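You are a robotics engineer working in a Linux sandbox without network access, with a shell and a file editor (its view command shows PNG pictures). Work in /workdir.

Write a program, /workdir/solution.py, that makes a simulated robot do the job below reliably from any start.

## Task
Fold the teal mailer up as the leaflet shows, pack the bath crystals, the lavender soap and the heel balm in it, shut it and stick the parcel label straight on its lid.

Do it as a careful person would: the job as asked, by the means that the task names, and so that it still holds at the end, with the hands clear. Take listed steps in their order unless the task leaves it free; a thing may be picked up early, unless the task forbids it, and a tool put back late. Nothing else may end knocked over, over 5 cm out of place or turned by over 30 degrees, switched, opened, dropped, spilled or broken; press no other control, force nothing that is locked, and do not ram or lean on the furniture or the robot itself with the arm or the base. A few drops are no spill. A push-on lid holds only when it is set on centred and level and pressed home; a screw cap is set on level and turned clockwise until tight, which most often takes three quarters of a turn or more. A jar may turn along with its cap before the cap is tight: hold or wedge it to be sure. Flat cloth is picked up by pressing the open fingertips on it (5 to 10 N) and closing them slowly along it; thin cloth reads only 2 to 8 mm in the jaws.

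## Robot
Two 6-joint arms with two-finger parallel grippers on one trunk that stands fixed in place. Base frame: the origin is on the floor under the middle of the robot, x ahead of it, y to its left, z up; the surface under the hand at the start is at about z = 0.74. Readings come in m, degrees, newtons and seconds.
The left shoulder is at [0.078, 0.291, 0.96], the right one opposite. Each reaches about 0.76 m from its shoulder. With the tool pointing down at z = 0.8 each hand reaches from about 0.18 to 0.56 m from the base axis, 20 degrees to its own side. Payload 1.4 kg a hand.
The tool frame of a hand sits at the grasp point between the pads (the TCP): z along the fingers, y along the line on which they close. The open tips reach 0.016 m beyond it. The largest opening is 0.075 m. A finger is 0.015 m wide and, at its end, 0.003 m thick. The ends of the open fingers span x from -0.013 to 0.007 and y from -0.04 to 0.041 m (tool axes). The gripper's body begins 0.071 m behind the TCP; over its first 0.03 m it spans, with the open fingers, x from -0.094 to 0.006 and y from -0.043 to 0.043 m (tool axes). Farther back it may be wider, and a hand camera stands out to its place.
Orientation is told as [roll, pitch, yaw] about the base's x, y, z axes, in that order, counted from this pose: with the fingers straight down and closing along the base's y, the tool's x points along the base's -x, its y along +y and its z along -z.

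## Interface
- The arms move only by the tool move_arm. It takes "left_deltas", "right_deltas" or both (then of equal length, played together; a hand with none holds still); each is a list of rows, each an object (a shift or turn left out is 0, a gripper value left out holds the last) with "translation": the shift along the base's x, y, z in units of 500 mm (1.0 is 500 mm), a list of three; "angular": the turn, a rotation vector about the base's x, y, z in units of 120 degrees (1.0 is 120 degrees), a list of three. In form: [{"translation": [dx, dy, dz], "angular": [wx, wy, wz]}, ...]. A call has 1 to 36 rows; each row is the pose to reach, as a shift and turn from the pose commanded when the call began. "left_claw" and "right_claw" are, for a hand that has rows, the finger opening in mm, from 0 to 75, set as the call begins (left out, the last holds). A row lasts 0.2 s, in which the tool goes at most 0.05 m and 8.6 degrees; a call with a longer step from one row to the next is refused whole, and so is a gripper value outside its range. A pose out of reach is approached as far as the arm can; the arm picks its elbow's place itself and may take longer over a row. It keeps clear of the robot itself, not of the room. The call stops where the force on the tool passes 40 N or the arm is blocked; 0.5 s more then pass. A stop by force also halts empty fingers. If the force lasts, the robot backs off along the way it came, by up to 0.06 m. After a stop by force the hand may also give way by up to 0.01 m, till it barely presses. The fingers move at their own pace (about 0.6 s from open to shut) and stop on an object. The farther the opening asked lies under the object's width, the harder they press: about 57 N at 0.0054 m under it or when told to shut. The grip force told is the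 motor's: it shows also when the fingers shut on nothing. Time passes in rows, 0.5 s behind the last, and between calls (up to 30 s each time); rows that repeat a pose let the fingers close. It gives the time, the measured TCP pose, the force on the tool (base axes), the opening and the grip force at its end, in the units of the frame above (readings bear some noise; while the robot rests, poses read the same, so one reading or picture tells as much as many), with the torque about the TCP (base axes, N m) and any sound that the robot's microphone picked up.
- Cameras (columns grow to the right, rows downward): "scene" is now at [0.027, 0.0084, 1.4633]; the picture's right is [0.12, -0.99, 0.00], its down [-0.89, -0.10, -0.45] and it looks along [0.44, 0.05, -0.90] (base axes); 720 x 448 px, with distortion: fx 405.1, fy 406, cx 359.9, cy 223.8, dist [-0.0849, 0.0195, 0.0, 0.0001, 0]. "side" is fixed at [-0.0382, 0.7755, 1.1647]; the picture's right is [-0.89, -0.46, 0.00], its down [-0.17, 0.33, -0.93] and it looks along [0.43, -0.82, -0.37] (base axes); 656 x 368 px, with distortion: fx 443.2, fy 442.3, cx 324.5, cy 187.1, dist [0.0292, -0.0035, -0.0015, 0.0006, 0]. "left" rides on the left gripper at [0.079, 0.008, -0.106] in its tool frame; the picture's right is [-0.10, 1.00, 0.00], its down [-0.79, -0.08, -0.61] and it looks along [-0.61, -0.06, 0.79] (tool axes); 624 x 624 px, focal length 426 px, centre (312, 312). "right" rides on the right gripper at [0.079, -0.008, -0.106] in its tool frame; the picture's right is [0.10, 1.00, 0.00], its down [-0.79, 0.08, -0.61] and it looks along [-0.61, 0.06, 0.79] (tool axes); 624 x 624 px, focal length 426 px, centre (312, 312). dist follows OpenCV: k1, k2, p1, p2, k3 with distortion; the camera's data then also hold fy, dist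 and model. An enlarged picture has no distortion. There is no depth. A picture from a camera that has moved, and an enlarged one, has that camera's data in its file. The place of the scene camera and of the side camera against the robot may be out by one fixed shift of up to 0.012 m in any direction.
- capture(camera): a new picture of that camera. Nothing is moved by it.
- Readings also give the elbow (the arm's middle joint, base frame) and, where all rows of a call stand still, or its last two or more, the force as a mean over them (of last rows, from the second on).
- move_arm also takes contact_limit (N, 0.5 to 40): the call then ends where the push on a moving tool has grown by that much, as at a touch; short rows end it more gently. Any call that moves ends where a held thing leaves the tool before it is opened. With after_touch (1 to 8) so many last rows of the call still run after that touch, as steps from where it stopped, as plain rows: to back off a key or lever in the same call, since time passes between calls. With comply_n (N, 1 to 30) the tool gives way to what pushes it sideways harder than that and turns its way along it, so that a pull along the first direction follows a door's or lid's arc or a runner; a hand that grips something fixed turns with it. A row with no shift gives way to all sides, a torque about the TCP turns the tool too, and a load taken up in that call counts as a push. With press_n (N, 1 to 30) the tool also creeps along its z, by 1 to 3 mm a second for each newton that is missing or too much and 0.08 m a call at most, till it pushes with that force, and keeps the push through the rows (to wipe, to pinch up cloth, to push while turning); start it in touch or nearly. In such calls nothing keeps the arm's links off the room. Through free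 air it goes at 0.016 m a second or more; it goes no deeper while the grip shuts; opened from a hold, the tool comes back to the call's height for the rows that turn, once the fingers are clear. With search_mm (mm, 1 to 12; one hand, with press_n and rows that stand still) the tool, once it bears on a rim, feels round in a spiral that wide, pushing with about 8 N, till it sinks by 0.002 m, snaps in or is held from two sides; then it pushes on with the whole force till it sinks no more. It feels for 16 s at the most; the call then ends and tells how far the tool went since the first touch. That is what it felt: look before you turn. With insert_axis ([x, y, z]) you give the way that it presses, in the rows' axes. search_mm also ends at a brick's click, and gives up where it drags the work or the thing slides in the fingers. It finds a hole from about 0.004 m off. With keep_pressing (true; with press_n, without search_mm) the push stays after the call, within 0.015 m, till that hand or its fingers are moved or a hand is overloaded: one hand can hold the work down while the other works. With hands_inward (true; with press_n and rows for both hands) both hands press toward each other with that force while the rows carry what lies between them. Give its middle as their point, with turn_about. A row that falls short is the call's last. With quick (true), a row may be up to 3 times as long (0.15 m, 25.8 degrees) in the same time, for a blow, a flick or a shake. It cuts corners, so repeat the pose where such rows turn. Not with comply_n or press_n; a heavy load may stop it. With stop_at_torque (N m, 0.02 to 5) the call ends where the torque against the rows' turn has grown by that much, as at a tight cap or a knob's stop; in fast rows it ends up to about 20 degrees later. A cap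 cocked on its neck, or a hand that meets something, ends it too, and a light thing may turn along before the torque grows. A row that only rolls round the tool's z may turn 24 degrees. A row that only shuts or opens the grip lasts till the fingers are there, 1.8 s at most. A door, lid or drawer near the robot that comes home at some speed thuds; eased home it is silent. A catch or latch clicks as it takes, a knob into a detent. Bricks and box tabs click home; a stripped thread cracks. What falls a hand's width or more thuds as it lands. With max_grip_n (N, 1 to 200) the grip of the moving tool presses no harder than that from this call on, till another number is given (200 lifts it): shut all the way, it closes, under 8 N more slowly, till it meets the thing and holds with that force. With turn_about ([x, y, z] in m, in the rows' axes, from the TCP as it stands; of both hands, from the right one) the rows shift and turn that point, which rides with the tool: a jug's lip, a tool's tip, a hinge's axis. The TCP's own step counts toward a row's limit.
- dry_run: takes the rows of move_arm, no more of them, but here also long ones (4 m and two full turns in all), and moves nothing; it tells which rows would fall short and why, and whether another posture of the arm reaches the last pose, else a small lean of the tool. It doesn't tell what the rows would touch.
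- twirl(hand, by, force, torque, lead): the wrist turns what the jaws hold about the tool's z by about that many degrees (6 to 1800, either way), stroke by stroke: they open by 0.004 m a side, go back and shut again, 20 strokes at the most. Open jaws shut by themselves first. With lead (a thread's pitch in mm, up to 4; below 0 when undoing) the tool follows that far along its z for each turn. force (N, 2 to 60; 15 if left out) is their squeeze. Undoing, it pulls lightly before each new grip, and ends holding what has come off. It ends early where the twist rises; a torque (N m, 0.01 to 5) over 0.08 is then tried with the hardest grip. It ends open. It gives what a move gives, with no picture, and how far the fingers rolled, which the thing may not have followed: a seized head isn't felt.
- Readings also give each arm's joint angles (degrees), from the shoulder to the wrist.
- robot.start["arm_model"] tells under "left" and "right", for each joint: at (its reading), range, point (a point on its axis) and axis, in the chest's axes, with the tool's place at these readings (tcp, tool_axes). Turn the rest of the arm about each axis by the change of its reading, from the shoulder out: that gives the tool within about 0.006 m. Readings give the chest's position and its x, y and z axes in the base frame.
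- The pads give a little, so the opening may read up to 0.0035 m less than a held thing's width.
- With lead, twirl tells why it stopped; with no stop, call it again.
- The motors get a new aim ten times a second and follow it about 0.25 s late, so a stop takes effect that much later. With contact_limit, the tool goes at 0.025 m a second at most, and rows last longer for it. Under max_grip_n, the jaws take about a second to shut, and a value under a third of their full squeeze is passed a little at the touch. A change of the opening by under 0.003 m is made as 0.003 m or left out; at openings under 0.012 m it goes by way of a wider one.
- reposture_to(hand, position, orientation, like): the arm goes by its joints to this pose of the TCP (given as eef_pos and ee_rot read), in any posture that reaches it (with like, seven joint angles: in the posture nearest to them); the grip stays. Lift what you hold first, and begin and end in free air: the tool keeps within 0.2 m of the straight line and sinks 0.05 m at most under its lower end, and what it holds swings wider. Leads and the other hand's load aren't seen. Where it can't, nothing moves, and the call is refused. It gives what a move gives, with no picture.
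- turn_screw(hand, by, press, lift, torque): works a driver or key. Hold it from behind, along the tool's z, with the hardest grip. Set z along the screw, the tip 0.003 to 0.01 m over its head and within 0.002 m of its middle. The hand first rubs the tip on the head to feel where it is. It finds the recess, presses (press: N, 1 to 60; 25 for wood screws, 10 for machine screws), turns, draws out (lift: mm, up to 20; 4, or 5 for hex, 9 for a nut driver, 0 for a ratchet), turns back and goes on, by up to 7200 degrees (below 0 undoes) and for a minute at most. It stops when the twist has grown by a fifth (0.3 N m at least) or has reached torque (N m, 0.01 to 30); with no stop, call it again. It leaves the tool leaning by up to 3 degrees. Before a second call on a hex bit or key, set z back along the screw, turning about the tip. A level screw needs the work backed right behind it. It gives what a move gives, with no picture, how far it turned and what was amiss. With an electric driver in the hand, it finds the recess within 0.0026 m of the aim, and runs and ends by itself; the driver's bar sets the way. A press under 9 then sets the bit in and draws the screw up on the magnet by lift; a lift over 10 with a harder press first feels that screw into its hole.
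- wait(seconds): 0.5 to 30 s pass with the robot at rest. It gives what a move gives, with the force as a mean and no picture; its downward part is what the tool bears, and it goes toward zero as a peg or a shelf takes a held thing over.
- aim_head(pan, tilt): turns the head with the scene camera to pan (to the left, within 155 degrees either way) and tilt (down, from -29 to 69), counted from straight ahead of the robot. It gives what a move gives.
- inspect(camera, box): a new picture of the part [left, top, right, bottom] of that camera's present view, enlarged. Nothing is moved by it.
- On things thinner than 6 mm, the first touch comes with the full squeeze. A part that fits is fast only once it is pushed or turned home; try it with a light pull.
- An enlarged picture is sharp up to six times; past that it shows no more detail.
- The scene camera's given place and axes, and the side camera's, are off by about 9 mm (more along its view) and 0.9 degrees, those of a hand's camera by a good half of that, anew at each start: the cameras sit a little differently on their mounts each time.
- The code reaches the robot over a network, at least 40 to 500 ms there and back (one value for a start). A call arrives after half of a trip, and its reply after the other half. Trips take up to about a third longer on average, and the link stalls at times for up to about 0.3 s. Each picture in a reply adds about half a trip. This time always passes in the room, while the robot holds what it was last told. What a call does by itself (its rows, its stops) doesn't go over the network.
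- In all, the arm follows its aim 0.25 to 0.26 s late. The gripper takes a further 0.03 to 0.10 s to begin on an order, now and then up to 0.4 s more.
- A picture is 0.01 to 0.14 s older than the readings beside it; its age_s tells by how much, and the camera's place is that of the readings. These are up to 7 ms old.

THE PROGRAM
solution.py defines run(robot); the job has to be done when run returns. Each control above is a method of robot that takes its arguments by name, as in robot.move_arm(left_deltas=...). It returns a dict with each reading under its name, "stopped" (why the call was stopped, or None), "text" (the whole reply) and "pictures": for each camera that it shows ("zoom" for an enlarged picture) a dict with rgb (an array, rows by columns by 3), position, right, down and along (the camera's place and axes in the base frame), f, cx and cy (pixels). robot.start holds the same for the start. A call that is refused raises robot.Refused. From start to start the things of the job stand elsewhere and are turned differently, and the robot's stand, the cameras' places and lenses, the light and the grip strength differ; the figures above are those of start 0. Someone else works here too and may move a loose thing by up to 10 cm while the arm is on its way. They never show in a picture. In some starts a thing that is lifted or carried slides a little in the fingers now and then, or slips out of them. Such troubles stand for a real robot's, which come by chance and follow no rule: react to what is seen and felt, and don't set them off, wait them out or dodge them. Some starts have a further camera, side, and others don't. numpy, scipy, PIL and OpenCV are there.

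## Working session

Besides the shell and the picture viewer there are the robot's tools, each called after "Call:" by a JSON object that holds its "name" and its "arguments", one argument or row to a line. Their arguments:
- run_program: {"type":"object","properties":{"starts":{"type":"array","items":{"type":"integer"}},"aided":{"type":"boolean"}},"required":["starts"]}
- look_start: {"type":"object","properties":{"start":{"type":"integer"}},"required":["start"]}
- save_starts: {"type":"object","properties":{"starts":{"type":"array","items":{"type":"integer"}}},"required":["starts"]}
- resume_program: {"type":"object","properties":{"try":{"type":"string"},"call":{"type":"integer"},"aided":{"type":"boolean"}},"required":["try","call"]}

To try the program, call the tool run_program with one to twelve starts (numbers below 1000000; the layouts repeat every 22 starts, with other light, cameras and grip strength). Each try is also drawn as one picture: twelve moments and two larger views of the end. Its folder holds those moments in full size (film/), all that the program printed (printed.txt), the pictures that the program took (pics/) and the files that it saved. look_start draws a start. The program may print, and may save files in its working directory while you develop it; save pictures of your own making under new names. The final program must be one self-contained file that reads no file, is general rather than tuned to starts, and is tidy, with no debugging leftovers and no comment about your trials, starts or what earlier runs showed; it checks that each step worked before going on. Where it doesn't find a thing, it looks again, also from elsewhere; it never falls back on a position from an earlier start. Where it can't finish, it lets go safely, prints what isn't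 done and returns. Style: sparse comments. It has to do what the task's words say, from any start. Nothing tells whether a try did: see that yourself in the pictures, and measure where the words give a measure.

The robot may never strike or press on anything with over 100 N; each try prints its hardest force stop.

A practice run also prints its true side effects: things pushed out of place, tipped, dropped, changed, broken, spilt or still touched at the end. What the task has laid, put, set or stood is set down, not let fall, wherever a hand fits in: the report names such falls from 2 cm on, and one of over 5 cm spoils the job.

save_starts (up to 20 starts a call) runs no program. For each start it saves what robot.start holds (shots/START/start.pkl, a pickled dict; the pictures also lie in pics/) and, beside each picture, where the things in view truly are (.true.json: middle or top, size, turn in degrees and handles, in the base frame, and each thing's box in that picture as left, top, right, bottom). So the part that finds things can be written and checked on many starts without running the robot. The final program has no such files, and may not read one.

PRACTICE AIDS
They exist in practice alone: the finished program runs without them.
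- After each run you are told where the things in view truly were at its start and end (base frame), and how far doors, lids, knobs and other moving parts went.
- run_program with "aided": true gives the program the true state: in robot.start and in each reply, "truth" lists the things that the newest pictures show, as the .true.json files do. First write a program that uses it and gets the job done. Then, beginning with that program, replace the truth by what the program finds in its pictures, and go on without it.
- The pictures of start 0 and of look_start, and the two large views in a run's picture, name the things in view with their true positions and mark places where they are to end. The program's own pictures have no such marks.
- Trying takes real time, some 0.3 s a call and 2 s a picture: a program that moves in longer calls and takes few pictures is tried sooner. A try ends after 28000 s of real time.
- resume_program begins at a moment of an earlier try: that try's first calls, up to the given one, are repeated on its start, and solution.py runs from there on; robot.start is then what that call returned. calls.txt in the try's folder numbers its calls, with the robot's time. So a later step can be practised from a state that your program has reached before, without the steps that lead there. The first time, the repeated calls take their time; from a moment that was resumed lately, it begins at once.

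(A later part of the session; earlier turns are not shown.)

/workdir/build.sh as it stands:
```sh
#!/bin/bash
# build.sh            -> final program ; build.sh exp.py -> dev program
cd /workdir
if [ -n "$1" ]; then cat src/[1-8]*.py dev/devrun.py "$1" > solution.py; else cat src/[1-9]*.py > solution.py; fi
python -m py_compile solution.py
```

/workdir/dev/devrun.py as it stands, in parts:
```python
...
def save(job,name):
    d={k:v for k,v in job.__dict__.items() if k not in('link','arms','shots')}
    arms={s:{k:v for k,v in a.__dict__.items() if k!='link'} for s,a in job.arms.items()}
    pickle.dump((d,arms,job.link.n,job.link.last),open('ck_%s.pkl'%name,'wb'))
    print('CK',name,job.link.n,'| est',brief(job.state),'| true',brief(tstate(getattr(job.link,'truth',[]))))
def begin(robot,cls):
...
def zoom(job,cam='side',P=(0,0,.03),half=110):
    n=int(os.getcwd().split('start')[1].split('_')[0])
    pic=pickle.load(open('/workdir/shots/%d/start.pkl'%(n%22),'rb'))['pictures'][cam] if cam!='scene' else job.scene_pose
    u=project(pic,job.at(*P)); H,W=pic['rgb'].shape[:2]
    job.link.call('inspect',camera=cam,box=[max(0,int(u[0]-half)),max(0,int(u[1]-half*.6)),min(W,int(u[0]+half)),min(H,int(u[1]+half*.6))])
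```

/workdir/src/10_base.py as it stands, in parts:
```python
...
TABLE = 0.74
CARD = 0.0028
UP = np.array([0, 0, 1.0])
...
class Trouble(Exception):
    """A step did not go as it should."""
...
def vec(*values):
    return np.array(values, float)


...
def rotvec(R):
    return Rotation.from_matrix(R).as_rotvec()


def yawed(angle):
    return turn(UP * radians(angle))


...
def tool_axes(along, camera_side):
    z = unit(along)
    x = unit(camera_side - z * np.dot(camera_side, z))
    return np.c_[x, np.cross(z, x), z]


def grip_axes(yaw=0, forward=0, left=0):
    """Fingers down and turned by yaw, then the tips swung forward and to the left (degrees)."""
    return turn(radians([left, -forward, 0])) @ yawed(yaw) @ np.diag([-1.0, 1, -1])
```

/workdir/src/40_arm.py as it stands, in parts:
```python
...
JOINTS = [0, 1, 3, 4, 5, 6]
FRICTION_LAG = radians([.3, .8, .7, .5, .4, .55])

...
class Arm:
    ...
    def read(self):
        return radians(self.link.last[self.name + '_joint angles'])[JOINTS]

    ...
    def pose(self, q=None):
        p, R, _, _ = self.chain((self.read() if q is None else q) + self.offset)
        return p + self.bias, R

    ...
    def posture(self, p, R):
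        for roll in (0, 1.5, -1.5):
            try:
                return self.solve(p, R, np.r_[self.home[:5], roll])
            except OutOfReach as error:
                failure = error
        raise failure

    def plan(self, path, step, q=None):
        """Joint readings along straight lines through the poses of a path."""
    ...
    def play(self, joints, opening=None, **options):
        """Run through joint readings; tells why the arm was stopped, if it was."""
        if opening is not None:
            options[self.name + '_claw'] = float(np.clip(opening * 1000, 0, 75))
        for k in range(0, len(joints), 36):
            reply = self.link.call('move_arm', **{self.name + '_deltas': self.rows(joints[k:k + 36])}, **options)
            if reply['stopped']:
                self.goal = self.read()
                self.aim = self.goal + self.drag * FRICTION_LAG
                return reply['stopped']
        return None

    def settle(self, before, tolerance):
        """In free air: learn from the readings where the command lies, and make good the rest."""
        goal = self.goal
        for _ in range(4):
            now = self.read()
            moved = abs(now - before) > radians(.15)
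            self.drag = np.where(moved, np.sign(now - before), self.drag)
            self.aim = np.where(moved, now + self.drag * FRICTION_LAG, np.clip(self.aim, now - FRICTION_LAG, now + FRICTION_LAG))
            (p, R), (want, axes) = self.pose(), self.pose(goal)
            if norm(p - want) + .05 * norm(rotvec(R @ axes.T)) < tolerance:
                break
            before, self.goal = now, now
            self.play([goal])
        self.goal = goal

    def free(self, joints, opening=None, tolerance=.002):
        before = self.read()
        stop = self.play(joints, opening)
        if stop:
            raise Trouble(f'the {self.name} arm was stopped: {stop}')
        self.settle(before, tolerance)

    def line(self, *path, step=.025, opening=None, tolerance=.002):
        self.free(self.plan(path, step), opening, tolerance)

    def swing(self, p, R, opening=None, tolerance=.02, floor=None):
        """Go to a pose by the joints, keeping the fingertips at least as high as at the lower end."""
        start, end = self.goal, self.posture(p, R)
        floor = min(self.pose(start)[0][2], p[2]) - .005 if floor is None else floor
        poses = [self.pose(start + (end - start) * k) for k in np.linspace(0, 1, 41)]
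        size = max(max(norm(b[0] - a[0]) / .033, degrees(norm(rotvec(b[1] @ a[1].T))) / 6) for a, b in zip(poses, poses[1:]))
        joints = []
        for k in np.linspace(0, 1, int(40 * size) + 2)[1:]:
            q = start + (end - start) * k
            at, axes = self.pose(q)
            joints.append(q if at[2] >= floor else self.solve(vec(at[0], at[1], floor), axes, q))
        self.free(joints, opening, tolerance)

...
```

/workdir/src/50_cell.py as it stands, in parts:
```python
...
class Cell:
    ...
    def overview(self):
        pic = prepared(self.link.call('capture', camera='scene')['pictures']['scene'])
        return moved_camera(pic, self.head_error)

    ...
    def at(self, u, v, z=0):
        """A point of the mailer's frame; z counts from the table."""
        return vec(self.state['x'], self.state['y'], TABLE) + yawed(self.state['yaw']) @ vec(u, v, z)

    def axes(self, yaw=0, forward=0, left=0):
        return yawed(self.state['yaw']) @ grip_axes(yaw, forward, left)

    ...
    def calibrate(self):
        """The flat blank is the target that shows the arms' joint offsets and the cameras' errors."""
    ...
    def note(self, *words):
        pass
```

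```bash
cd /workdir; head -62 runs/016_start0/printed.txt | cut -c1-220
```

```text
solution.py:28: RuntimeWarning: invalid value encountered in divide
  return np.asarray(v, float) / norm(v)
survey left 0.823
adjust 0.180
survey left 0.659
adjust 0.306
survey left 0.627
adjust 0.312
survey left 0.859
adjust 0.365
survey left 0.341
survey left 0.766
adjust 0.405
survey left 0.593
adjust 0.461
survey left 0.741
adjust 0.497
survey right 0.817
adjust 0.513
survey right 0.694
adjust 0.515
survey right 0.680
adjust 0.523
survey right 0.828
adjust 0.528
survey right 0.564
adjust 0.539
survey right 0.686
adjust 0.549
survey right 0.669
adjust 0.567
survey right 0.714
adjust 0.607
adjust 0.607
cpu 16.290581534
[-0.8  0.4  0.1  0.7 -0.9 -0.5] [-0.   3.  -2.8] [-0.01  0.73 -0.06]
[ 0.5 -0.2  0.8 -0.8  0.3  1. ] [ 2.4 -4.7  2.4] [-0.12 -0.07  0.17]
[0.0099 0.0067 0.0048 0.0005 0.002  0.0074]
CK cal 56 | est (344,35,-3.0)  | true (345,34,-4.0) 
57 l -0,50,100 at 0,47,100 F1,-0,-0 w75.0  (345,34,-4.0) 
58 l -0,50,30 at -3,49,29 F0,0,1 w0.0  (345,34,-4.0) 
59 l -0,50,30 at 1,52,29 F-1,0,-0 w0.0  (345,34,-4.0) 
60 l -0,50,30 at 0,50,31 F2,-1,-1 w0.0  (345,34,-4.0) 
61 l -0,50,30 at -2,51,29 F-1,-0,0 w0.0  (345,34,-4.0) 
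62 l -0,50,30 at 1,48,33 F-3,2,0 w0.0  (345,34,-4.0) 
63 l -0,50,-15 at -2,51,2 F-0,-0,-1 w0.0 stopped in row 10 (left hand): (345,34,-3.0) 
64 l -0,50,30 at 6,47,35 F-1,1,0 w0.0  (345,34,-3.0) 
65 l -0,50,30 at 1,49,31 F1,-0,0 w0.0  (345,34,-3.0) 
66 l -0,190,30 at -2,193,30 F1,-1,-1 w0.0  (345,34,-3.0) 
67 l -0,190,30 at 1,189,30 F-2,1,1 w0.0  (345,34,-3.0) 
68 l -0,190,30 at -4,192,29 F1,-0,-0 w0.0  (345,34,-3.0) 
69 l -0,190,30 at 3,188,32 F-2,0,0 w0.0  (345,34,-3.0) 
70 l -0,190,30 at -2,192,27 F1,-1,0 w0.0  (345,34,-3.0) 
71 l -0,190,-15 at -1,192,1 F-0,-1,2 w0.0 stopped in row 9 (left hand):  (345,34,-4.0) 
72 l -0,190,30 at 6,187,37 F-1,0,-1 w0.0  (345,34,-4.0) 
73 l -0,190,30 at -1,190,30 F-0,-1,0 w0.0  (345,34,-4.0) 
74 l 100,50,30 at 100,48,29 F-2,1,0 w0.0  (345,34,-4.0) 
75 l 100,50,30 at 97,52,29 F-1,1,-1 w0.0  (345,34,-4.0) 
76 l 100,50,30 at 99,51,29 F2,-0,-0 w0.0  (345,34,-4.0) 
77 l 100,50,30 at 103,50,31 F-2,1,-0 w0.0  (345,34,-4.0) 
78 l 100,50,30 at 96,50,28 F-0,0,1 w0.0  (345,34,-4.0) 
79 l 100,50,-15 at 97,51,4 F-1,-1,2 w0.0 stopped in row 8 (left hand):  (346,34,-4.0) 
```

```bash
cd /workdir && sed -i 's/self.axes = np.array(\[unit(axis) for axis in model\[.axis.\]\])\[JOINTS\]/self.axes = np.array([unit(model["axis"][k]) for k in JOINTS])/' src/40_arm.py && sed -i 's/model\["axis"\]/model['"'axis'"']/' src/40_arm.py && cat > dev/e.py <<'E'
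def run(robot):
    global FRICTION_LAG
    FRICTION_LAG=np.zeros(6)
    job=begin(robot,Cell); a=job.arms[1]; log=[]
    def go(q,n=1):
        a.play([a.goal+(q-a.goal)*k/n for k in range(1,n+1)])
        r=job.link.last; log.append((q,a.read(),r['left_ft_force'],r['left_torque'],r['time_s']))
    q0=a.posture(vec(.38,.15,.84),grip_axes())
    go(q0,15)
    for d in list(np.arange(.25,2.1,.25))+list(np.arange(1.75,-2.1,-.25))+list(np.arange(-1.75,.1,.25))+[0,2,2,0,0,-2,-2,0,1,0,-1,0,.5,-.5,.5,-.5,0]:
        go(q0+radians(d)*vec(1,1,1,1,1,1))
    rng=np.random.default_rng(0)
    for k in range(30):
        go(q0+radians(rng.uniform(-1,1,6)*[6,4,4,6,6,6]),[3,3,8][k%3])
    pickle.dump((q0,log),open('log.pkl','wb'))
E
./build.sh dev/e.py
```

```text
(no output)
```

Call:
{"name": "run_program", "arguments": {
  "starts": [0,19]
}}

```text
start 0: the program ran to its end; ended at 103 s after 80 calls; force stops 0; side effects: none; picture: runs/017_start0/film.png
truly, at the start (base frame, m): teal mailer middle [0.345, 0.034, 0.741], turned -94.0 degrees; bath crystals middle [0.48, 0.276, 0.748], turned -140.0 degrees; teal mailer inside top [0.349, 0.034, 0.743], turned -94.0 degrees; lavender soap middle [0.407, 0.4, 0.748], turned 60.0 degrees; heel balm middle [0.299, -0.25, 0.748], turned -10.0 degrees; parcel label middle [0.506, -0.308, 0.815], turned -117.0 degrees; teal mailer right front ear middle [0.249, -0.081, 0.741], turned to -0.0 degrees (shut 90.0, open 0.0); teal mailer right outer wall middle [0.338, -0.096, 0.741], turned to -0.0 degrees (shut 90.0, open 0.0); teal mailer right wall top middle [0.335, -0.13, 0.741], turned to 0.0 degrees (shut 90.0, open 0.0); teal mailer front wall middle [0.255, 0.04, 0.741], turned to 0.0 degrees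 (shut 90.0, open 0.0); teal mailer left front ear middle [0.264, 0.161, 0.741], turned to -0.0 degrees (shut 90.0, open 0.0); teal mailer left outer wall middle [0.353, 0.164, 0.741], turned to -0.0 degrees (shut 90.0, open 0.0); teal mailer right inner wall middle [0.333, -0.165, 0.741], turned to 0.0 degrees (shut 90.0, open 0.0); teal mailer left wall top middle [0.356, 0.199, 0.741], turned to 0.0 degrees (shut 90.0, open 0.0); teal mailer left inner wall middle [0.358, 0.233, 0.741], turned to 0.0 degrees (shut 90.0, open 0.0); teal mailer right back ear middle [0.427, -0.092, 0.741], turned to 0.0 degrees (shut 90.0, open 0.0)
truly, at the end (base frame, m): teal mailer middle [0.345, 0.034, 0.741], turned -94.0 degrees; bath crystals middle [0.48, 0.276, 0.748], turned -140.0 degrees; teal mailer inside top [0.349, 0.034, 0.743], turned -94.0 degrees; lavender soap middle [0.407, 0.4, 0.748], turned 60.0 degrees; heel balm middle [0.299, -0.25, 0.748], turned -10.0 degrees; parcel label middle [0.506, -0.308, 0.815], turned -117.0 degrees; teal mailer left outer wall middle [0.353, 0.164, 0.741], turned to -0.0 degrees (shut 90.0, open 0.0); teal mailer left wall top middle [0.356, 0.199, 0.741], turned to 0.0 degrees (shut 90.0, open 0.0); teal mailer left inner wall middle [0.358, 0.233, 0.741], turned to 0.0 degrees (shut 90.0, open 0.0); teal mailer left front ear middle [0.264, 0.161, 0.741], turned to -0.0 degrees (shut 90.0, open 0.0); teal mailer left back ear middle [0.442, 0.15, 0.741], turned to 0.0 degrees (shut 90.0, open 0.0); teal mailer front wall middle [0.255, 0.04, 0.741], turned to 0.0 degrees (shut 90.0, open 0.0); teal mailer back wall middle [0.436, 0.029, 0.741], turned to -0.0 degrees (shut 90.0, open 0.0); teal mailer left lid wing middle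 [0.532, 0.133, 0.741], turned to 0.0 degrees (shut 90.0, open 0.0); teal mailer lid middle [0.525, 0.023, 0.741], turned to -0.0 degrees (shut 90.0, open 0.0); teal mailer right front ear middle [0.249, -0.081, 0.741], turned to -0.0 degrees (shut 90.0, open 0.0)
truly, parts that move: teal mailer right front ear turns from 90 (shut) to 0 (open) degrees: -0 at the start, -0 to -0 on the way, -0 at the end; teal mailer right outer wall turns from 90 (shut) to 0 (open) degrees: -0 at the start, -0 to -0 on the way, -0 at the end; teal mailer right wall top turns from 90 (shut) to 0 (open) degrees: 0 at the start, 0 to 0 on the way, 0 at the end; teal mailer front wall turns from 90 (shut) to 0 (open) degrees: 0 at the start, 0 to 0 on the way, 0 at the end; teal mailer left front ear turns from 90 (shut) to 0 (open) degrees: -0 at the start, -0 to -0 on the way, -0 at the end; teal mailer left outer wall turns from 90 (shut) to 0 (open) degrees: -0 at the start, -0 to -0 on the way, -0 at the end; teal mailer right inner wall turns from 90 (shut) to 0 (open) degrees: 0 at the start, 0 to 0 on the way, 0 at the end; teal mailer left wall top turns from 90 (shut) to 0 (open) degrees: 0 at the start, 0 to 0 on the way, 0 at the end

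start 19: the program ran to its end; ended at 106 s after 80 calls; force stops 0; side effects: none; picture: runs/017_start19/film.png
truly, at the start (base frame, m): teal mailer middle [0.397, 0.082, 0.741], turned -83.0 degrees; bath crystals middle [0.613, 0.298, 0.748], turned 31.0 degrees; teal mailer inside top [0.401, 0.082, 0.743], turned -83.0 degrees; lavender soap middle [0.356, 0.384, 0.748], turned 139.0 degrees; heel balm middle [0.457, -0.302, 0.748], turned -37.0 degrees; parcel label middle [0.59, -0.223, 0.815], turned -98.0 degrees; teal mailer left outer wall middle [0.38, 0.211, 0.741], turned to -0.0 degrees (shut 90.0, open 0.0); teal mailer left front ear middle [0.292, 0.19, 0.741], turned to -0.0 degrees (shut 90.0, open 0.0); teal mailer left wall top middle [0.375, 0.245, 0.741], turned to 0.0 degrees (shut 90.0, open 0.0); teal mailer right front ear middle [0.324, -0.05, 0.741], turned to -0.0 degrees (shut 90.0, open 0.0); teal mailer left inner wall middle [0.371, 0.279, 0.741], turned to 0.0 degrees (shut 90.0, open 0.0); teal mailer right inner wall middle [0.422, -0.116, 0.741], turned to 0.0 degrees (shut 90.0, open 0.0); teal mailer right wall top middle [0.418, -0.082, 0.741], turned to 0.0 degrees (shut 90.0, open 0.0); teal mailer right outer wall middle [0.413, -0.047, 0.741], turned to -0.0 degrees (shut 90.0, open 0.0); teal mailer front wall middle [0.307, 0.07, 0.741], turned to 0.0 degrees (shut 90.0, open 0.0); teal mailer left back ear middle [0.469, 0.214, 0.741], turned to 0.0 degrees (shut 90.0, open 0.0)
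truly, at the end (base frame, m): teal mailer middle [0.397, 0.082, 0.741], turned -83.0 degrees; bath crystals middle [0.613, 0.298, 0.748], turned 31.0 degrees; teal mailer inside top [0.401, 0.082, 0.743], turned -83.0 degrees; lavender soap middle [0.356, 0.384, 0.748], turned 139.0 degrees; heel balm middle [0.457, -0.302, 0.748], turned -37.0 degrees; parcel label middle [0.59, -0.223, 0.815], turned -98.0 degrees; teal mailer left front ear middle [0.292, 0.19, 0.741], turned to -0.0 degrees (shut 90.0, open 0.0); teal mailer left outer wall middle [0.38, 0.211, 0.741], turned to -0.0 degrees (shut 90.0, open 0.0); teal mailer front wall middle [0.307, 0.07, 0.741], turned to 0.0 degrees (shut 90.0, open 0.0); teal mailer left wall top middle [0.375, 0.245, 0.741], turned to 0.0 degrees (shut 90.0, open 0.0); teal mailer left inner wall middle [0.371, 0.279, 0.741], turned to 0.0 degrees (shut 90.0, open 0.0); teal mailer left back ear middle [0.469, 0.214, 0.741], turned to 0.0 degrees (shut 90.0, open 0.0); teal mailer back wall middle [0.486, 0.094, 0.741], turned to -0.0 degrees (shut 90.0, open 0.0); teal mailer right front ear middle [0.324, -0.05, 0.741], turned to -0.0 degrees (shut 90.0, open 0.0); teal mailer right outer wall middle [0.413, -0.047, 0.741], turned to -0.0 degrees (shut 90.0, open 0.0); teal mailer right inner wall middle [0.422, -0.116, 0.741], turned to 0.0 degrees (shut 90.0, open 0.0)
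truly, parts that move: teal mailer left outer wall turns from 90 (shut) to 0 (open) degrees: -0 at the start, -0 to -0 on the way, -0 at the end; teal mailer left front ear turns from 90 (shut) to 0 (open) degrees: -0 at the start, -0 to -0 on the way, -0 at the end; teal mailer left wall top turns from 90 (shut) to 0 (open) degrees: 0 at the start, 0 to 0 on the way, 0 at the end; teal mailer right front ear turns from 90 (shut) to 0 (open) degrees: -0 at the start, -0 to -0 on the way, -0 at the end; teal mailer left inner wall turns from 90 (shut) to 0 (open) degrees: 0 at the start, 0 to 0 on the way, 0 at the end; teal mailer right inner wall turns from 90 (shut) to 0 (open) degrees: 0 at the start, 0 to 0 on the way, 0 at the end; teal mailer right wall top turns from 90 (shut) to 0 (open) degrees: 0 at the start, 0 to 0 on the way, 0 at the end; teal mailer right outer wall turns from 90 (shut) to 0 (open) degrees: -0 at the start, -0 to -0 on the way, -0 at the end
```

```bash
cd /workdir && cat > dev/p.py <<'E'
import pickle,numpy as np,cv2
rows=[]
for s in (0,19):
    q0,log=pickle.load(open(f'runs/017_start{s}/log.pkl','rb'))
    C=np.degrees([l[0]-q0 for l in log]); M=np.degrees([l[1]-q0 for l in log])
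    tiles=[]
    for j in range(6):
        im=np.full((260,260,3),255,np.uint8); P=lambda x,y:(int(130+x*55),int(130-y*55))
        cv2.line(im,P(-2,-2),P(2,2),(200,200,200))
        for i in range(33): cv2.line(im,P(C[i,j],M[i,j]),P(C[i+1,j],M[i+1,j]),(0,0,255))
        for i in range(33,50): cv2.circle(im,P(C[i,j],M[i,j]),2,(255,0,0) if C[i,j]>C[i-1,j] else (0,150,0),-1)
        tiles.append(im)
    rows.append(np.hstack(tiles)); tiles=[]
    for j in range(6):
        im=np.full((260,260,3),255,np.uint8); P=lambda x,y:(int(130+x*12),int(130-y*80))
        cv2.line(im,P(-10,0),P(10,0),(200,200,200)); cv2.line(im,P(-10,1),P(10,1),(230,230,230)); cv2.line(im,P(-10,-1),P(10,-1),(230,230,230))
        for i in range(50,80): cv2.circle(im,P(C[i,j]-M[i-1,j],C[i,j]-M[i,j]),2,(255,0,0) if (i-50)%3==2 else (0,0,255),-1)
        tiles.append(im)
    rows.append(np.hstack(tiles))
cv2.imwrite('pics/m.png',np.vstack(rows))
E
python dev/p.py
```

```text
(no output)
```

View /workdir/pics/m.png

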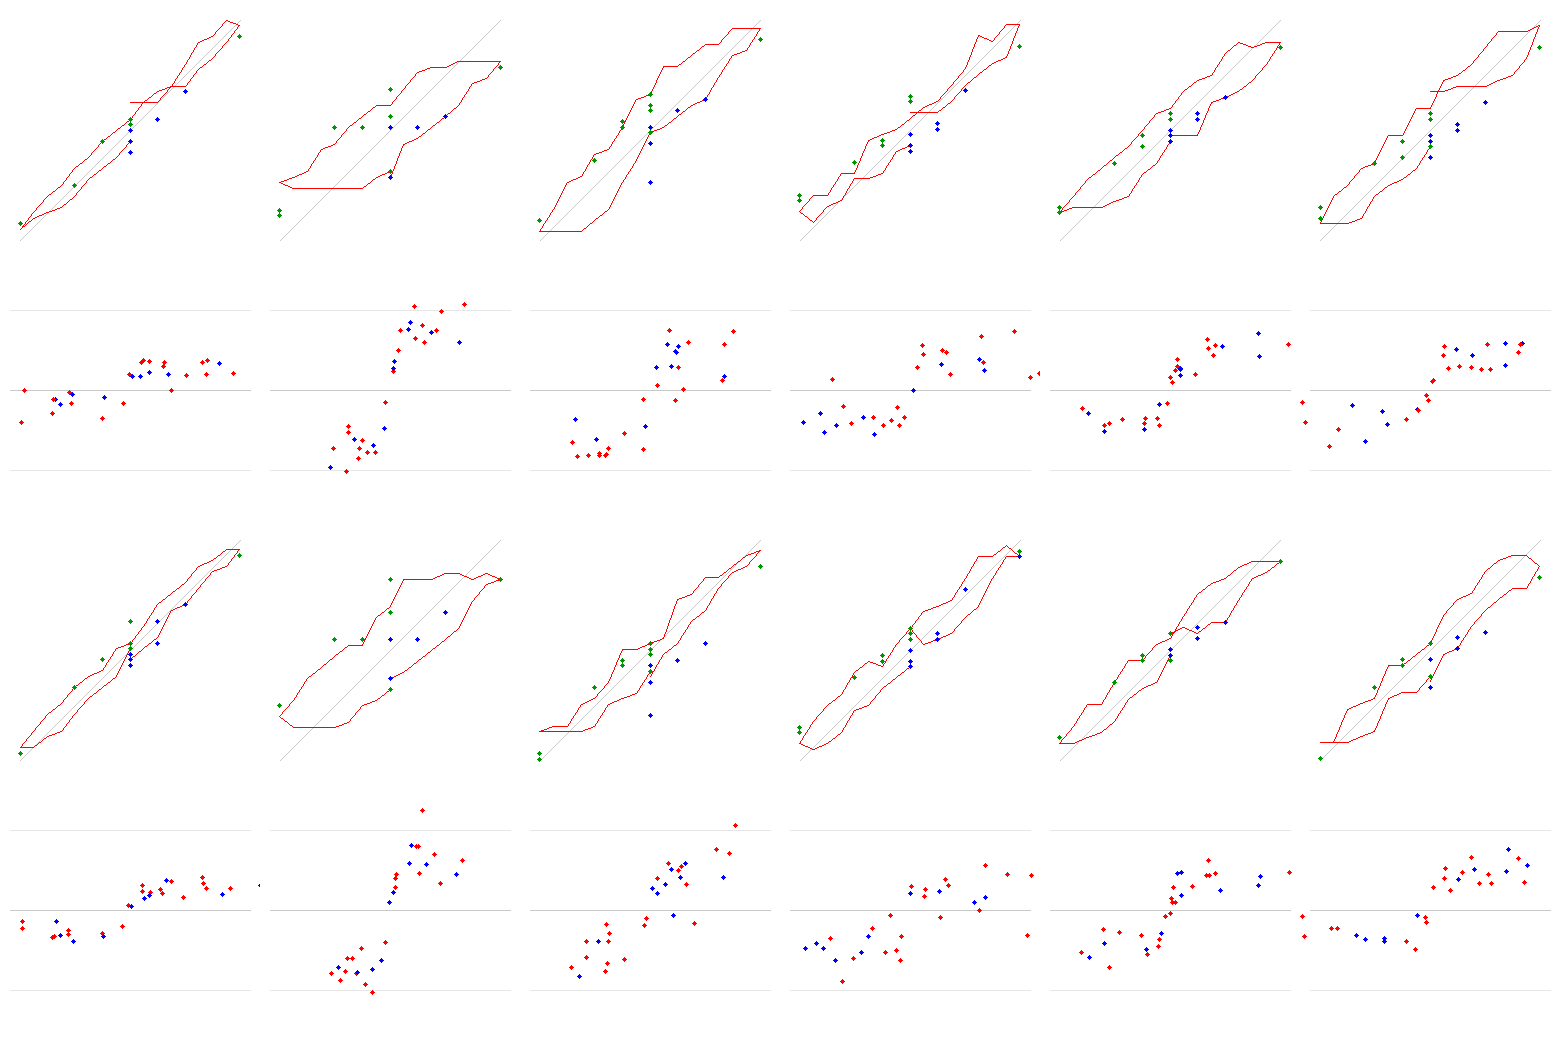

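```bash
cd /workdir && python - <<'E'
s=open('src/40_arm.py').read()
s=s.replace("radians([.3, .8, .7, .5, .4, .55])","radians([.2, .7, .5, .35, .36, .4])")
s=s.replace("""                self.goal = self.read()
                self.aim = self.goal + self.drag * FRICTION_LAG
""","""                self.goal, self.aim, self.drag = self.read(), self.read(), np.zeros(6)
""")
i=s.index("    def settle"); j=s.index("    def free")
s=s[:i]+'''    def settle(self, before, tolerance):
        """In free air: learn from the readings where the command lies, and make good the rest."""
        goal = self.goal
        for attempt in range(4):
            now = self.read()
            moved = (now - before) * self.drag > radians(.15)
            self.aim = np.where(moved, self.aim + .4 * (now + self.drag * FRICTION_LAG - self.aim), self.aim)
            self.aim = np.clip(self.aim, now - 1.6 * FRICTION_LAG, now + 1.6 * FRICTION_LAG)
            (p, R), (want, axes) = self.pose(), self.pose(goal)
            if attempt == 3 or norm(p - want) + .03 * norm(rotvec(R @ axes.T)) < tolerance:
                break
            before, self.goal = now, now
            self.play([goal])

'''+s[j:]
s=s.replace("tolerance=.002","tolerance=.004")
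s=s.replace('''    def swing(''','''    def push(self, *path, step=.008, **options):
        """A move that is meant to meet something."""
        return self.play(self.plan(path, step), **options)

    def touch(self, p, R, limit=3):
        return self.push((p, R), step=.004, contact_limit=limit) is not None

    def swing(''')
open('src/40_arm.py','w').write(s)
E
cat > src/60_fold.py <<'E'
class Folder(Cell):
    def way(self, u, v, z=0):
        return yawed(self.state['yaw']) @ vec(u, v, z)

    def rise(self, arm, height=.13, opening=None):
        p, R = arm.pose(arm.goal)
        if p[2] < TABLE + height:
            arm.line((vec(p[0], p[1], TABLE + height), R), opening=opening, tolerance=.02)

    def hover(self, arm, p, R, opening=None, height=.13):
        """Come down on a pose from above."""
        self.rise(arm, height)
        arm.swing(vec(p[0], p[1], max(p[2], TABLE + height)), R, opening)
        arm.line((p, R))

    def hold(self, arm, p, R, opening=.075, force=12):
        """Pin the card to the table until this hand is moved again."""
        self.hover(arm, p + UP * .015, R, opening)
        if not arm.touch(p - UP * .012, R):
            raise Trouble('the card was not felt under the fingers')
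        arm.play([arm.goal] * 6, press_n=force, keep_pressing=True)
        arm.goal, arm.aim = arm.read(), arm.read()

    def fold_flat(self, arm, hinge, out, radius, camera_side, end=178):
        """Lift a lying panel by its edge and turn it over about its crease with the outer finger."""
        opening = .06
        R = tool_axes(-UP - .1 * out, camera_side)
        back = R[:, 1] * np.sign(R[:, 1] @ out) * opening / 2

        def finger(r, angle, dz=0):
            return hinge + r * (out * cos(radians(angle)) + UP * sin(radians(angle))) + UP * dz - back, R

        self.hover(arm, *finger(radius + .01, 0, .015), opening)
        if arm.touch(*finger(radius + .01, 0, -.01)):
            self.note('table at', float(1e3 * (arm.pose()[0] + back)[2] - 1e3 * TABLE))
            arm.bias = arm.bias + UP * (TABLE - (arm.pose()[0] + back)[2])
        arm.push(finger(radius + .01, 0, -.001), finger(radius - .012, 0, -.001), step=.004)
        arm.push(*[finger(radius - .012, a, -.001) for a in range(5, 31, 5)], step=.004)
        arm.push(*[finger(radius - .012 + .0002 * (a - 30), a, -.001) for a in range(35, 56, 5)], step=.005)
        r = .7 * radius
        arm.push(finger(r, 85), step=.005)
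        arm.push(*[finger(r, a) for a in range(95, end - 10, 10)])
        arm.touch(*finger(r, end, -.003), 6)
        arm.push(*[finger(r, a) for a in range(end - 15, 60, -15)], finger(radius + .02, 45), step=.015)


E
cat > dev/e.py <<'E'
def run(robot):
    job=begin(robot,Folder); L,R=job.arms[1],job.arms[-1]
    job.calibrate(); job.overview(); save(job,'cal')
    job.verbose=True
    job.hold(R,job.at(.035,-.122,CARD),job.axes())
    job.overview(); save(job,'hold')
    job.fold_flat(L,job.at(-.059,.055),job.way(-1,0),.063,job.way(0,1))
    zoom(job); save(job,'front')
    # reverse
    A=job.axes(-90)
    job.hover(L,job.at(-.03,.055,.045),A,0)
    L.push(*[(job.at(-.059-.045*cos(radians(a)),.055,.045*sin(radians(a))+.003),A) for a in range(100,-1,-10)])
    L.touch(job.at(-.104,.055,-.01),A,5)
    L.push(*[(job.at(-.059-.045*cos(radians(a)),.055,.045*sin(radians(a))+.003),A) for a in range(10,130,10)])
    zoom(job)
    job.fold_flat(L,job.at(.084,.095),job.way(0,1),.054,job.way(-1,0))
    zoom(job); save(job,'ear')
E
./build.sh dev/e.py
```

```text
(no output)
```

Call:
{"name": "run_program", "arguments": {
  "starts": [0],
  "aided": true
}}

```text
start 0: the program ran to its end; ended at 183 s after 91 calls; force stops 0; side effects: gift box right side is still touched; picture: runs/018_start0/film.png
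truly, at the start (base frame, m): teal mailer middle [0.345, 0.034, 0.741], turned -94.0 degrees; bath crystals middle [0.48, 0.276, 0.748], turned -140.0 degrees; teal mailer inside top [0.349, 0.034, 0.743], turned -94.0 degrees; lavender soap middle [0.407, 0.4, 0.748], turned 60.0 degrees; heel balm middle [0.299, -0.25, 0.748], turned -10.0 degrees; parcel label middle [0.506, -0.308, 0.815], turned -117.0 degrees; teal mailer right front ear middle [0.249, -0.081, 0.741], turned to -0.0 degrees (shut 90.0, open 0.0); teal mailer right outer wall middle [0.338, -0.096, 0.741], turned to -0.0 degrees (shut 90.0, open 0.0); teal mailer right wall top middle [0.335, -0.13, 0.741], turned to 0.0 degrees (shut 90.0, open 0.0); teal mailer front wall middle [0.255, 0.04, 0.741], turned to 0.0 degrees (shut 90.0, open 0.0); teal mailer left front ear middle [0.264, 0.161, 0.741], turned to -0.0 degrees (shut 90.0, open 0.0); teal mailer left outer wall middle [0.353, 0.164, 0.741], turned to -0.0 degrees (shut 90.0, open 0.0); teal mailer right inner wall middle [0.333, -0.165, 0.741], turned to 0.0 degrees (shut 90.0, open 0.0); teal mailer left wall top middle [0.356, 0.199, 0.741], turned to 0.0 degrees (shut 90.0, open 0.0); teal mailer left inner wall middle [0.358, 0.233, 0.741], turned to 0.0 degrees (shut 90.0, open 0.0); teal mailer right back ear middle [0.427, -0.092, 0.741], turned to 0.0 degrees (shut 90.0, open 0.0)
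truly, at the end (base frame, m): teal mailer middle [0.348, 0.035, 0.742], turned -94.0 degrees; bath crystals middle [0.48, 0.276, 0.748], turned -140.0 degrees; teal mailer inside top [0.352, 0.034, 0.743], turned -94.0 degrees; lavender soap middle [0.407, 0.4, 0.748], turned 60.0 degrees; heel balm middle [0.299, -0.25, 0.748], turned -10.0 degrees; parcel label middle [0.506, -0.308, 0.815], turned -117.0 degrees; teal mailer right outer wall middle [0.338, -0.095, 0.741], turned to -0.0 degrees (shut 90.0, open 0.0); teal mailer right back ear middle [0.428, -0.093, 0.742], turned to 1.2 degrees (shut 90.0, open 0.0); teal mailer right wall top middle [0.336, -0.13, 0.742], turned to 0.6 degrees (shut 90.0, open 0.0); teal mailer left back ear middle [0.446, 0.148, 0.747], turned to 11.8 degrees (shut 90.0, open 0.0); teal mailer right inner wall middle [0.333, -0.164, 0.742], turned to -0.0 degrees (shut 90.0, open 0.0); teal mailer left outer wall middle [0.358, 0.164, 0.742], turned to 0.0 degrees (shut 90.0, open 0.0); teal mailer left wall top middle [0.361, 0.199, 0.742], turned to 0.0 degrees (shut 90.0, open 0.0); teal mailer left lid wing middle [0.536, 0.131, 0.742], turned to 0.0 degrees (shut 90.0, open 0.0); teal mailer right front ear middle [0.25, -0.079, 0.742], turned to 1.2 degrees (shut 90.0, open 0.0); teal mailer left inner wall middle [0.364, 0.233, 0.742], turned to 0.0 degrees (shut 90.0, open 0.0)
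truly, parts that move: teal mailer right front ear turns from 90 (shut) to 0 (open) degrees: -0 at the start, -0 to 1.2 on the way, 1.2 at the end; teal mailer right outer wall turns from 90 (shut) to 0 (open) degrees: -0 at the start, -0 to 1 on the way, -0 at the end; teal mailer right wall top turns from 90 (shut) to 0 (open) degrees: 0 at the start, 0 to 0.6 on the way, 0.6 at the end; teal mailer front wall turns from 90 (shut) to 0 (open) degrees: 0 at the start, 0 to 1.3 on the way, -0 at the end; teal mailer left front ear turns from 90 (shut) to 0 (open) degrees: -0 at the start, -0 to -0 on the way, 0 at the end; teal mailer left outer wall turns from 90 (shut) to 0 (open) degrees: -0 at the start, -0 to -0 on the way, 0 at the end; teal mailer right inner wall turns from 90 (shut) to 0 (open) degrees: 0 at the start, 0 to 0 on the way, -0 at the end; teal mailer left wall top turns from 90 (shut) to 0 (open) degrees: 0 at the start, 0 to 0 on the way, 0 at the end

survey right 0.821
adjust 0.527
survey right 0.687
adjust 0.527
survey right 0.684
adjust 0.537
survey right 0.849
adjust 0.547
survey right 0.573
adjust 0.559
survey right 0.697
adjust 0.572
survey right 0.664
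adjust 0.580
survey right 0.723
adjust 0.627
adjust 0.627
CK cal 56 | est (344,35,-3.0)  | true (345,34,-4.0) 
57 r 35,-122,130 at 34,-122,131 F-3,-1,-1 w75.0  (345,34,-4.0) 
58 r 35,-122,18 at 33,-120,18 F1,0,1 w75.0  (345,34,-4.0) 
59 r 35,-122,-9 at 34,-121,2 F-1,-0,1 w75.0 stopped in row 6 (right hand): (345,34,-4.0) 
60 r 34,-121,2 at 34,-120,1 F-1,-1,10 w75.0  (345,34,-4.0) 
CK hold 61 | est (344,35,-3.0)  | true (345,34,-4.0) 
62 l -102,55,130 at -104,55,133 F-1,-0,1 w60.1  (345,34,-4.0) 
63 l -102,55,18 at -104,56,18 F-1,-0,1 w60.1  (345,34,-4.0) 
64 l -102,55,-7 at -103,55,-0 F-1,0,1 w59.8 stopped in row 7 (left hand):  (345,34,-4.0) 
table at -3.381
65 l -80,55,2 at -91,58,4 F-3,2,4 w60.1  (347,34,-4.0) 
66 l -73,55,27 at -76,54,26 F-1,-1,-2 w60.1  (348,35,-4.0) 
67 l -61,55,48 at -63,53,47 F-0,0,-1 w60.1  (348,35,-4.0) 
68 l -33,55,47 at -35,54,45 F-1,1,0 w60.1  (348,35,-4.0) 
69 l 13,55,14 at 12,55,13 F-2,1,0 w60.1  (348,35,-4.0) 
70 l 15,55,2 at 16,52,8 F-1,-1,5 w60.1  (348,35,-4.0) 
71 l -88,55,62 at -87,56,60 F1,-1,-0 w60.1  (348,35,-4.0) 
CK front 72 | est (344,35,-3.0)  | true (348,35,-4.0) 
73 l -88,55,130 at -89,57,127 F-1,0,-0 w60.1  (348,35,-4.0) 
74 l -30,55,130 at -29,55,131 F-1,1,-1 w0.0  (348,35,-4.0) 
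75 l -30,55,45 at -31,55,47 F1,-1,2 w0.0  (348,35,-4.0) 
76 l -104,55,3 at -104,55,6 F-0,1,4 w0.0  (348,35,-4.0) 
77 l -104,55,-10 at -103,56,6 F0,-1,0 w0.0 stopped in row 4 (left hand):  (348,35,-4.0) 
78 l -37,55,42 at -36,54,41 F-1,2,1 w0.0  (348,35,-4.0) 
80 l -37,55,130 at -37,56,127 F-1,1,-1 w0.0  (348,35,-4.0) 
81 l 84,129,130 at 83,129,131 F-2,1,-0 w59.4  (348,35,-4.0) 
82 l 84,129,18 at 84,128,19 F-2,-0,0 w59.4  (348,35,-4.0) 
83 l 84,129,-7 at 84,129,4 F-1,-0,1 w59.4 stopped in row 6 (left hand):  (348,35,-4.0) 
table at 1.385
84 l 84,107,2 at 83,117,2 F-2,2,0 w59.6  (348,35,-4.0) 
85 l 84,102,23 at 84,116,18 F-0,3,-2 w59.6  (348,35,-4.0 tilt1) beL=12
86 l 84,92,40 at 82,99,37 F-1,0,-0 w59.4  (348,35,-4.0) beL=12
87 l 84,68,41 at 84,71,40 F-1,1,0 w59.4  (348,35,-4.0) beL=12
88 l 84,29,13 at 85,31,12 F-2,0,0 w59.4  (348,35,-4.0) beL=12
89 l 84,27,1 at 87,29,5 F-1,1,4 w59.4  (348,35,-4.0) beL=12
90 l 84,117,55 at 84,118,52 F2,-1,-0 w59.4  (348,35,-4.0) beL=12
CK ear 91 | est (344,35,-3.0)  | true (348,35,-4.0) beL=12
```

```bash
cd /workdir && cat > dev/e.py <<'E'
RESUME='018_start0/ck_cal.pkl'
def run(robot):
    job=begin(robot,Folder); L,R=job.arms[1],job.arms[-1]
    job.hold(R,job.at(.09,-.05,CARD),job.axes(0,0,20),0)
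    job.overview(); save(job,'hold')
    job.verbose=True
    arm=L; hinge=job.at(.084,.095); out=job.way(0,1); radius=.054; opening=.06
    A=tool_axes(-UP-.15*out,job.way(-1,0)); back=A[:,1]*np.sign(A[:,1]@out)*opening/2
    def finger(r,angle,dz=0): return hinge+r*(out*cos(radians(angle))+UP*sin(radians(angle)))+UP*dz-back,A
    print(back)
    job.hover(arm,*finger(radius+.01,0,.015),opening)
    arm.touch(*finger(radius+.01,0,-.01))
    arm.bias=arm.bias+UP*(TABLE-(arm.pose()[0]+back)[2])
    arm.push(finger(radius+.01,0,-.001),finger(radius-.010,0,-.001),step=.004)
    zoom(job,P=(.084,.149,.01),half=45)
    for a in range(5,61,5):
        arm.push(finger(radius-.010,a,-.001),step=.004)
        if a%10==0: zoom(job,P=(.084,.149,.01),half=45)
E
./build.sh dev/e.py
```

```text
(no output)
```

Call:
{"name": "resume_program", "arguments": {
  "try": "018_start0",
  "call": 56,
  "aided": true
}}

```text
start 0: the program ran to its end; ended at 146 s after 28 calls; force stops 0; side effects: gift box back is still touched; picture: runs/019_start0/film.png
truly, at the start (base frame, m): teal mailer middle [0.345, 0.034, 0.741], turned -94.0 degrees; bath crystals middle [0.48, 0.276, 0.748], turned -140.0 degrees; teal mailer inside top [0.349, 0.034, 0.743], turned -94.0 degrees; lavender soap middle [0.407, 0.4, 0.748], turned 60.0 degrees; heel balm middle [0.299, -0.25, 0.748], turned -10.0 degrees; parcel label middle [0.506, -0.308, 0.815], turned -117.0 degrees; teal mailer right front ear middle [0.249, -0.081, 0.741], turned to -0.0 degrees (shut 90.0, open 0.0); teal mailer right outer wall middle [0.338, -0.096, 0.741], turned to -0.0 degrees (shut 90.0, open 0.0); teal mailer right wall top middle [0.335, -0.13, 0.741], turned to 0.0 degrees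 (shut 90.0, open 0.0); teal mailer front wall middle [0.255, 0.04, 0.741], turned to 0.0 degrees (shut 90.0, open 0.0); teal mailer left front ear middle [0.264, 0.161, 0.741], turned to -0.0 degrees (shut 90.0, open 0.0); teal mailer left outer wall middle [0.353, 0.164, 0.741], turned to -0.0 degrees (shut 90.0, open 0.0); teal mailer right inner wall middle [0.333, -0.165, 0.741], turned to 0.0 degrees (shut 90.0, open 0.0); teal mailer left wall top middle [0.356, 0.199, 0.741], turned to 0.0 degrees (shut 90.0, open 0.0); teal mailer left inner wall middle [0.358, 0.233, 0.741], turned to 0.0 degrees (shut 90.0, open 0.0); teal mailer right back ear middle [0.427, -0.092, 0.741], turned to 0.0 degrees (shut 90.0, open 0.0)
truly, at the end (base frame, m): teal mailer middle [0.352, 0.046, 0.742], turned -93.0 degrees; bath crystals middle [0.48, 0.276, 0.748], turned -140.0 degrees; teal mailer inside top [0.356, 0.046, 0.743], turned -93.0 degrees; lavender soap middle [0.407, 0.4, 0.748], turned 60.0 degrees; heel balm middle [0.299, -0.25, 0.748], turned -10.0 degrees; parcel label middle [0.506, -0.308, 0.815], turned -117.0 degrees; teal mailer back wall middle [0.442, 0.041, 0.741], turned to -0.0 degrees (shut 90.0, open 0.0); teal mailer right back ear middle [0.433, -0.08, 0.742], turned to 0.0 degrees (shut 90.0, open 0.0); teal mailer left back ear middle [0.448, 0.162, 0.742], turned to 0.0 degrees (shut 90.0, open 0.0); teal mailer right lid wing middle [0.525, -0.075, 0.742], turned to 0.0 degrees (shut 90.0, open 0.0); teal mailer lid middle [0.531, 0.035, 0.741], turned to 0.0 degrees (shut 90.0, open 0.0); teal mailer left outer wall middle [0.359, 0.176, 0.742], turned to -0.0 degrees (shut 90.0, open 0.0); teal mailer right outer wall middle [0.344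, -0.084, 0.742], turned to 0.0 degrees (shut 90.0, open 0.0); teal mailer left lid wing middle [0.538, 0.145, 0.742], turned to 0.0 degrees (shut 90.0, open 0.0); teal mailer left wall top middle [0.361, 0.211, 0.742], turned to -0.0 degrees (shut 90.0, open 0.0); teal mailer right wall top middle [0.342, -0.118, 0.742], turned to -0.0 degrees (shut 90.0, open 0.0)
truly, parts that move: teal mailer right front ear turns from 90 (shut) to 0 (open) degrees: -0 at the start, -0 to -0 on the way, -0 at the end; teal mailer right outer wall turns from 90 (shut) to 0 (open) degrees: -0 at the start, -0 to -0 on the way, 0 at the end; teal mailer right wall top turns from 90 (shut) to 0 (open) degrees: 0 at the start, 0 to 0 on the way, -0 at the end; teal mailer front wall turns from 90 (shut) to 0 (open) degrees: 0 at the start, 0 to 0 on the way, 0 at the end; teal mailer left front ear turns from 90 (shut) to 0 (open) degrees: -0 at the start, -0 to -0 on the way, -0 at the end; teal mailer left outer wall turns from 90 (shut) to 0 (open) degrees: -0 at the start, -0 to -0 on the way, -0 at the end; teal mailer right inner wall turns from 90 (shut) to 0 (open) degrees: 0 at the start, 0 to 0 on the way, -0 at the end; teal mailer left wall top turns from 90 (shut) to 0 (open) degrees: 0 at the start, 0 to 0 on the way, -0 at the end
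CK hold 61 | est (344,35,-3.0)  | true (348,38,-3.0) 
[ 0.0016  0.0296 -0.0045]
62 l 84,129,130 at 83,128,132 F-3,1,-1 w60.1  (351,43,-3.0) 
63 l 84,129,19 at 83,127,20 F-0,-0,-0 w60.1  (351,45,-3.0) 
64 l 84,129,-6 at 83,127,5 F-0,0,1 w60.1 stopped in row 7 (left hand):  (351,45,-3.0) 
65 l 84,109,3 at 82,114,4 F-2,0,1 w60.1  (351,45,-3.0) 
67 l 84,109,7 at 84,112,6 F-1,2,0 w60.1  (351,46,-3.0) 
68 l 84,109,11 at 83,110,7 F-0,-0,-1 w60.1  (351,46,-3.0) 
70 l 84,108,15 at 83,108,12 F0,1,0 w60.1  (351,46,-3.0) 
71 l 84,107,19 at 84,108,16 F1,-0,-0 w60.1  (351,46,-3.0) 
73 l 84,105,22 at 84,107,19 F1,1,-0 w60.1  (351,46,-3.0) 
74 l 84,103,25 at 84,105,23 F0,1,-1 w60.1  (351,46,-3.0) 
76 l 84,101,29 at 82,103,25 F-2,-0,-1 w60.1  (351,46,-3.0) 
77 l 84,99,32 at 83,101,29 F-0,-1,-0 w60.1  (352,46,-3.0) 
79 l 84,96,35 at 84,98,32 F0,0,0 w60.1  (352,46,-3.0) 
80 l 84,94,37 at 83,95,35 F-0,1,-1 w60.1  (352,46,-3.0) 
82 l 84,91,39 at 83,92,37 F-0,-0,-1 w60.1  (352,46,-3.0) 
83 l 84,87,42 at 83,89,40 F-0,0,-1 w60.1  (352,46,-3.0)
```

```bash
cd /workdir && sed -i 's/press_n=force, keep_pressing=True)/press_n=force, keep_pressing=True, insert_axis=[0, 0, -1])/' src/60_fold.py && ./build.sh dev/e.py
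```

```text
(no output)
```

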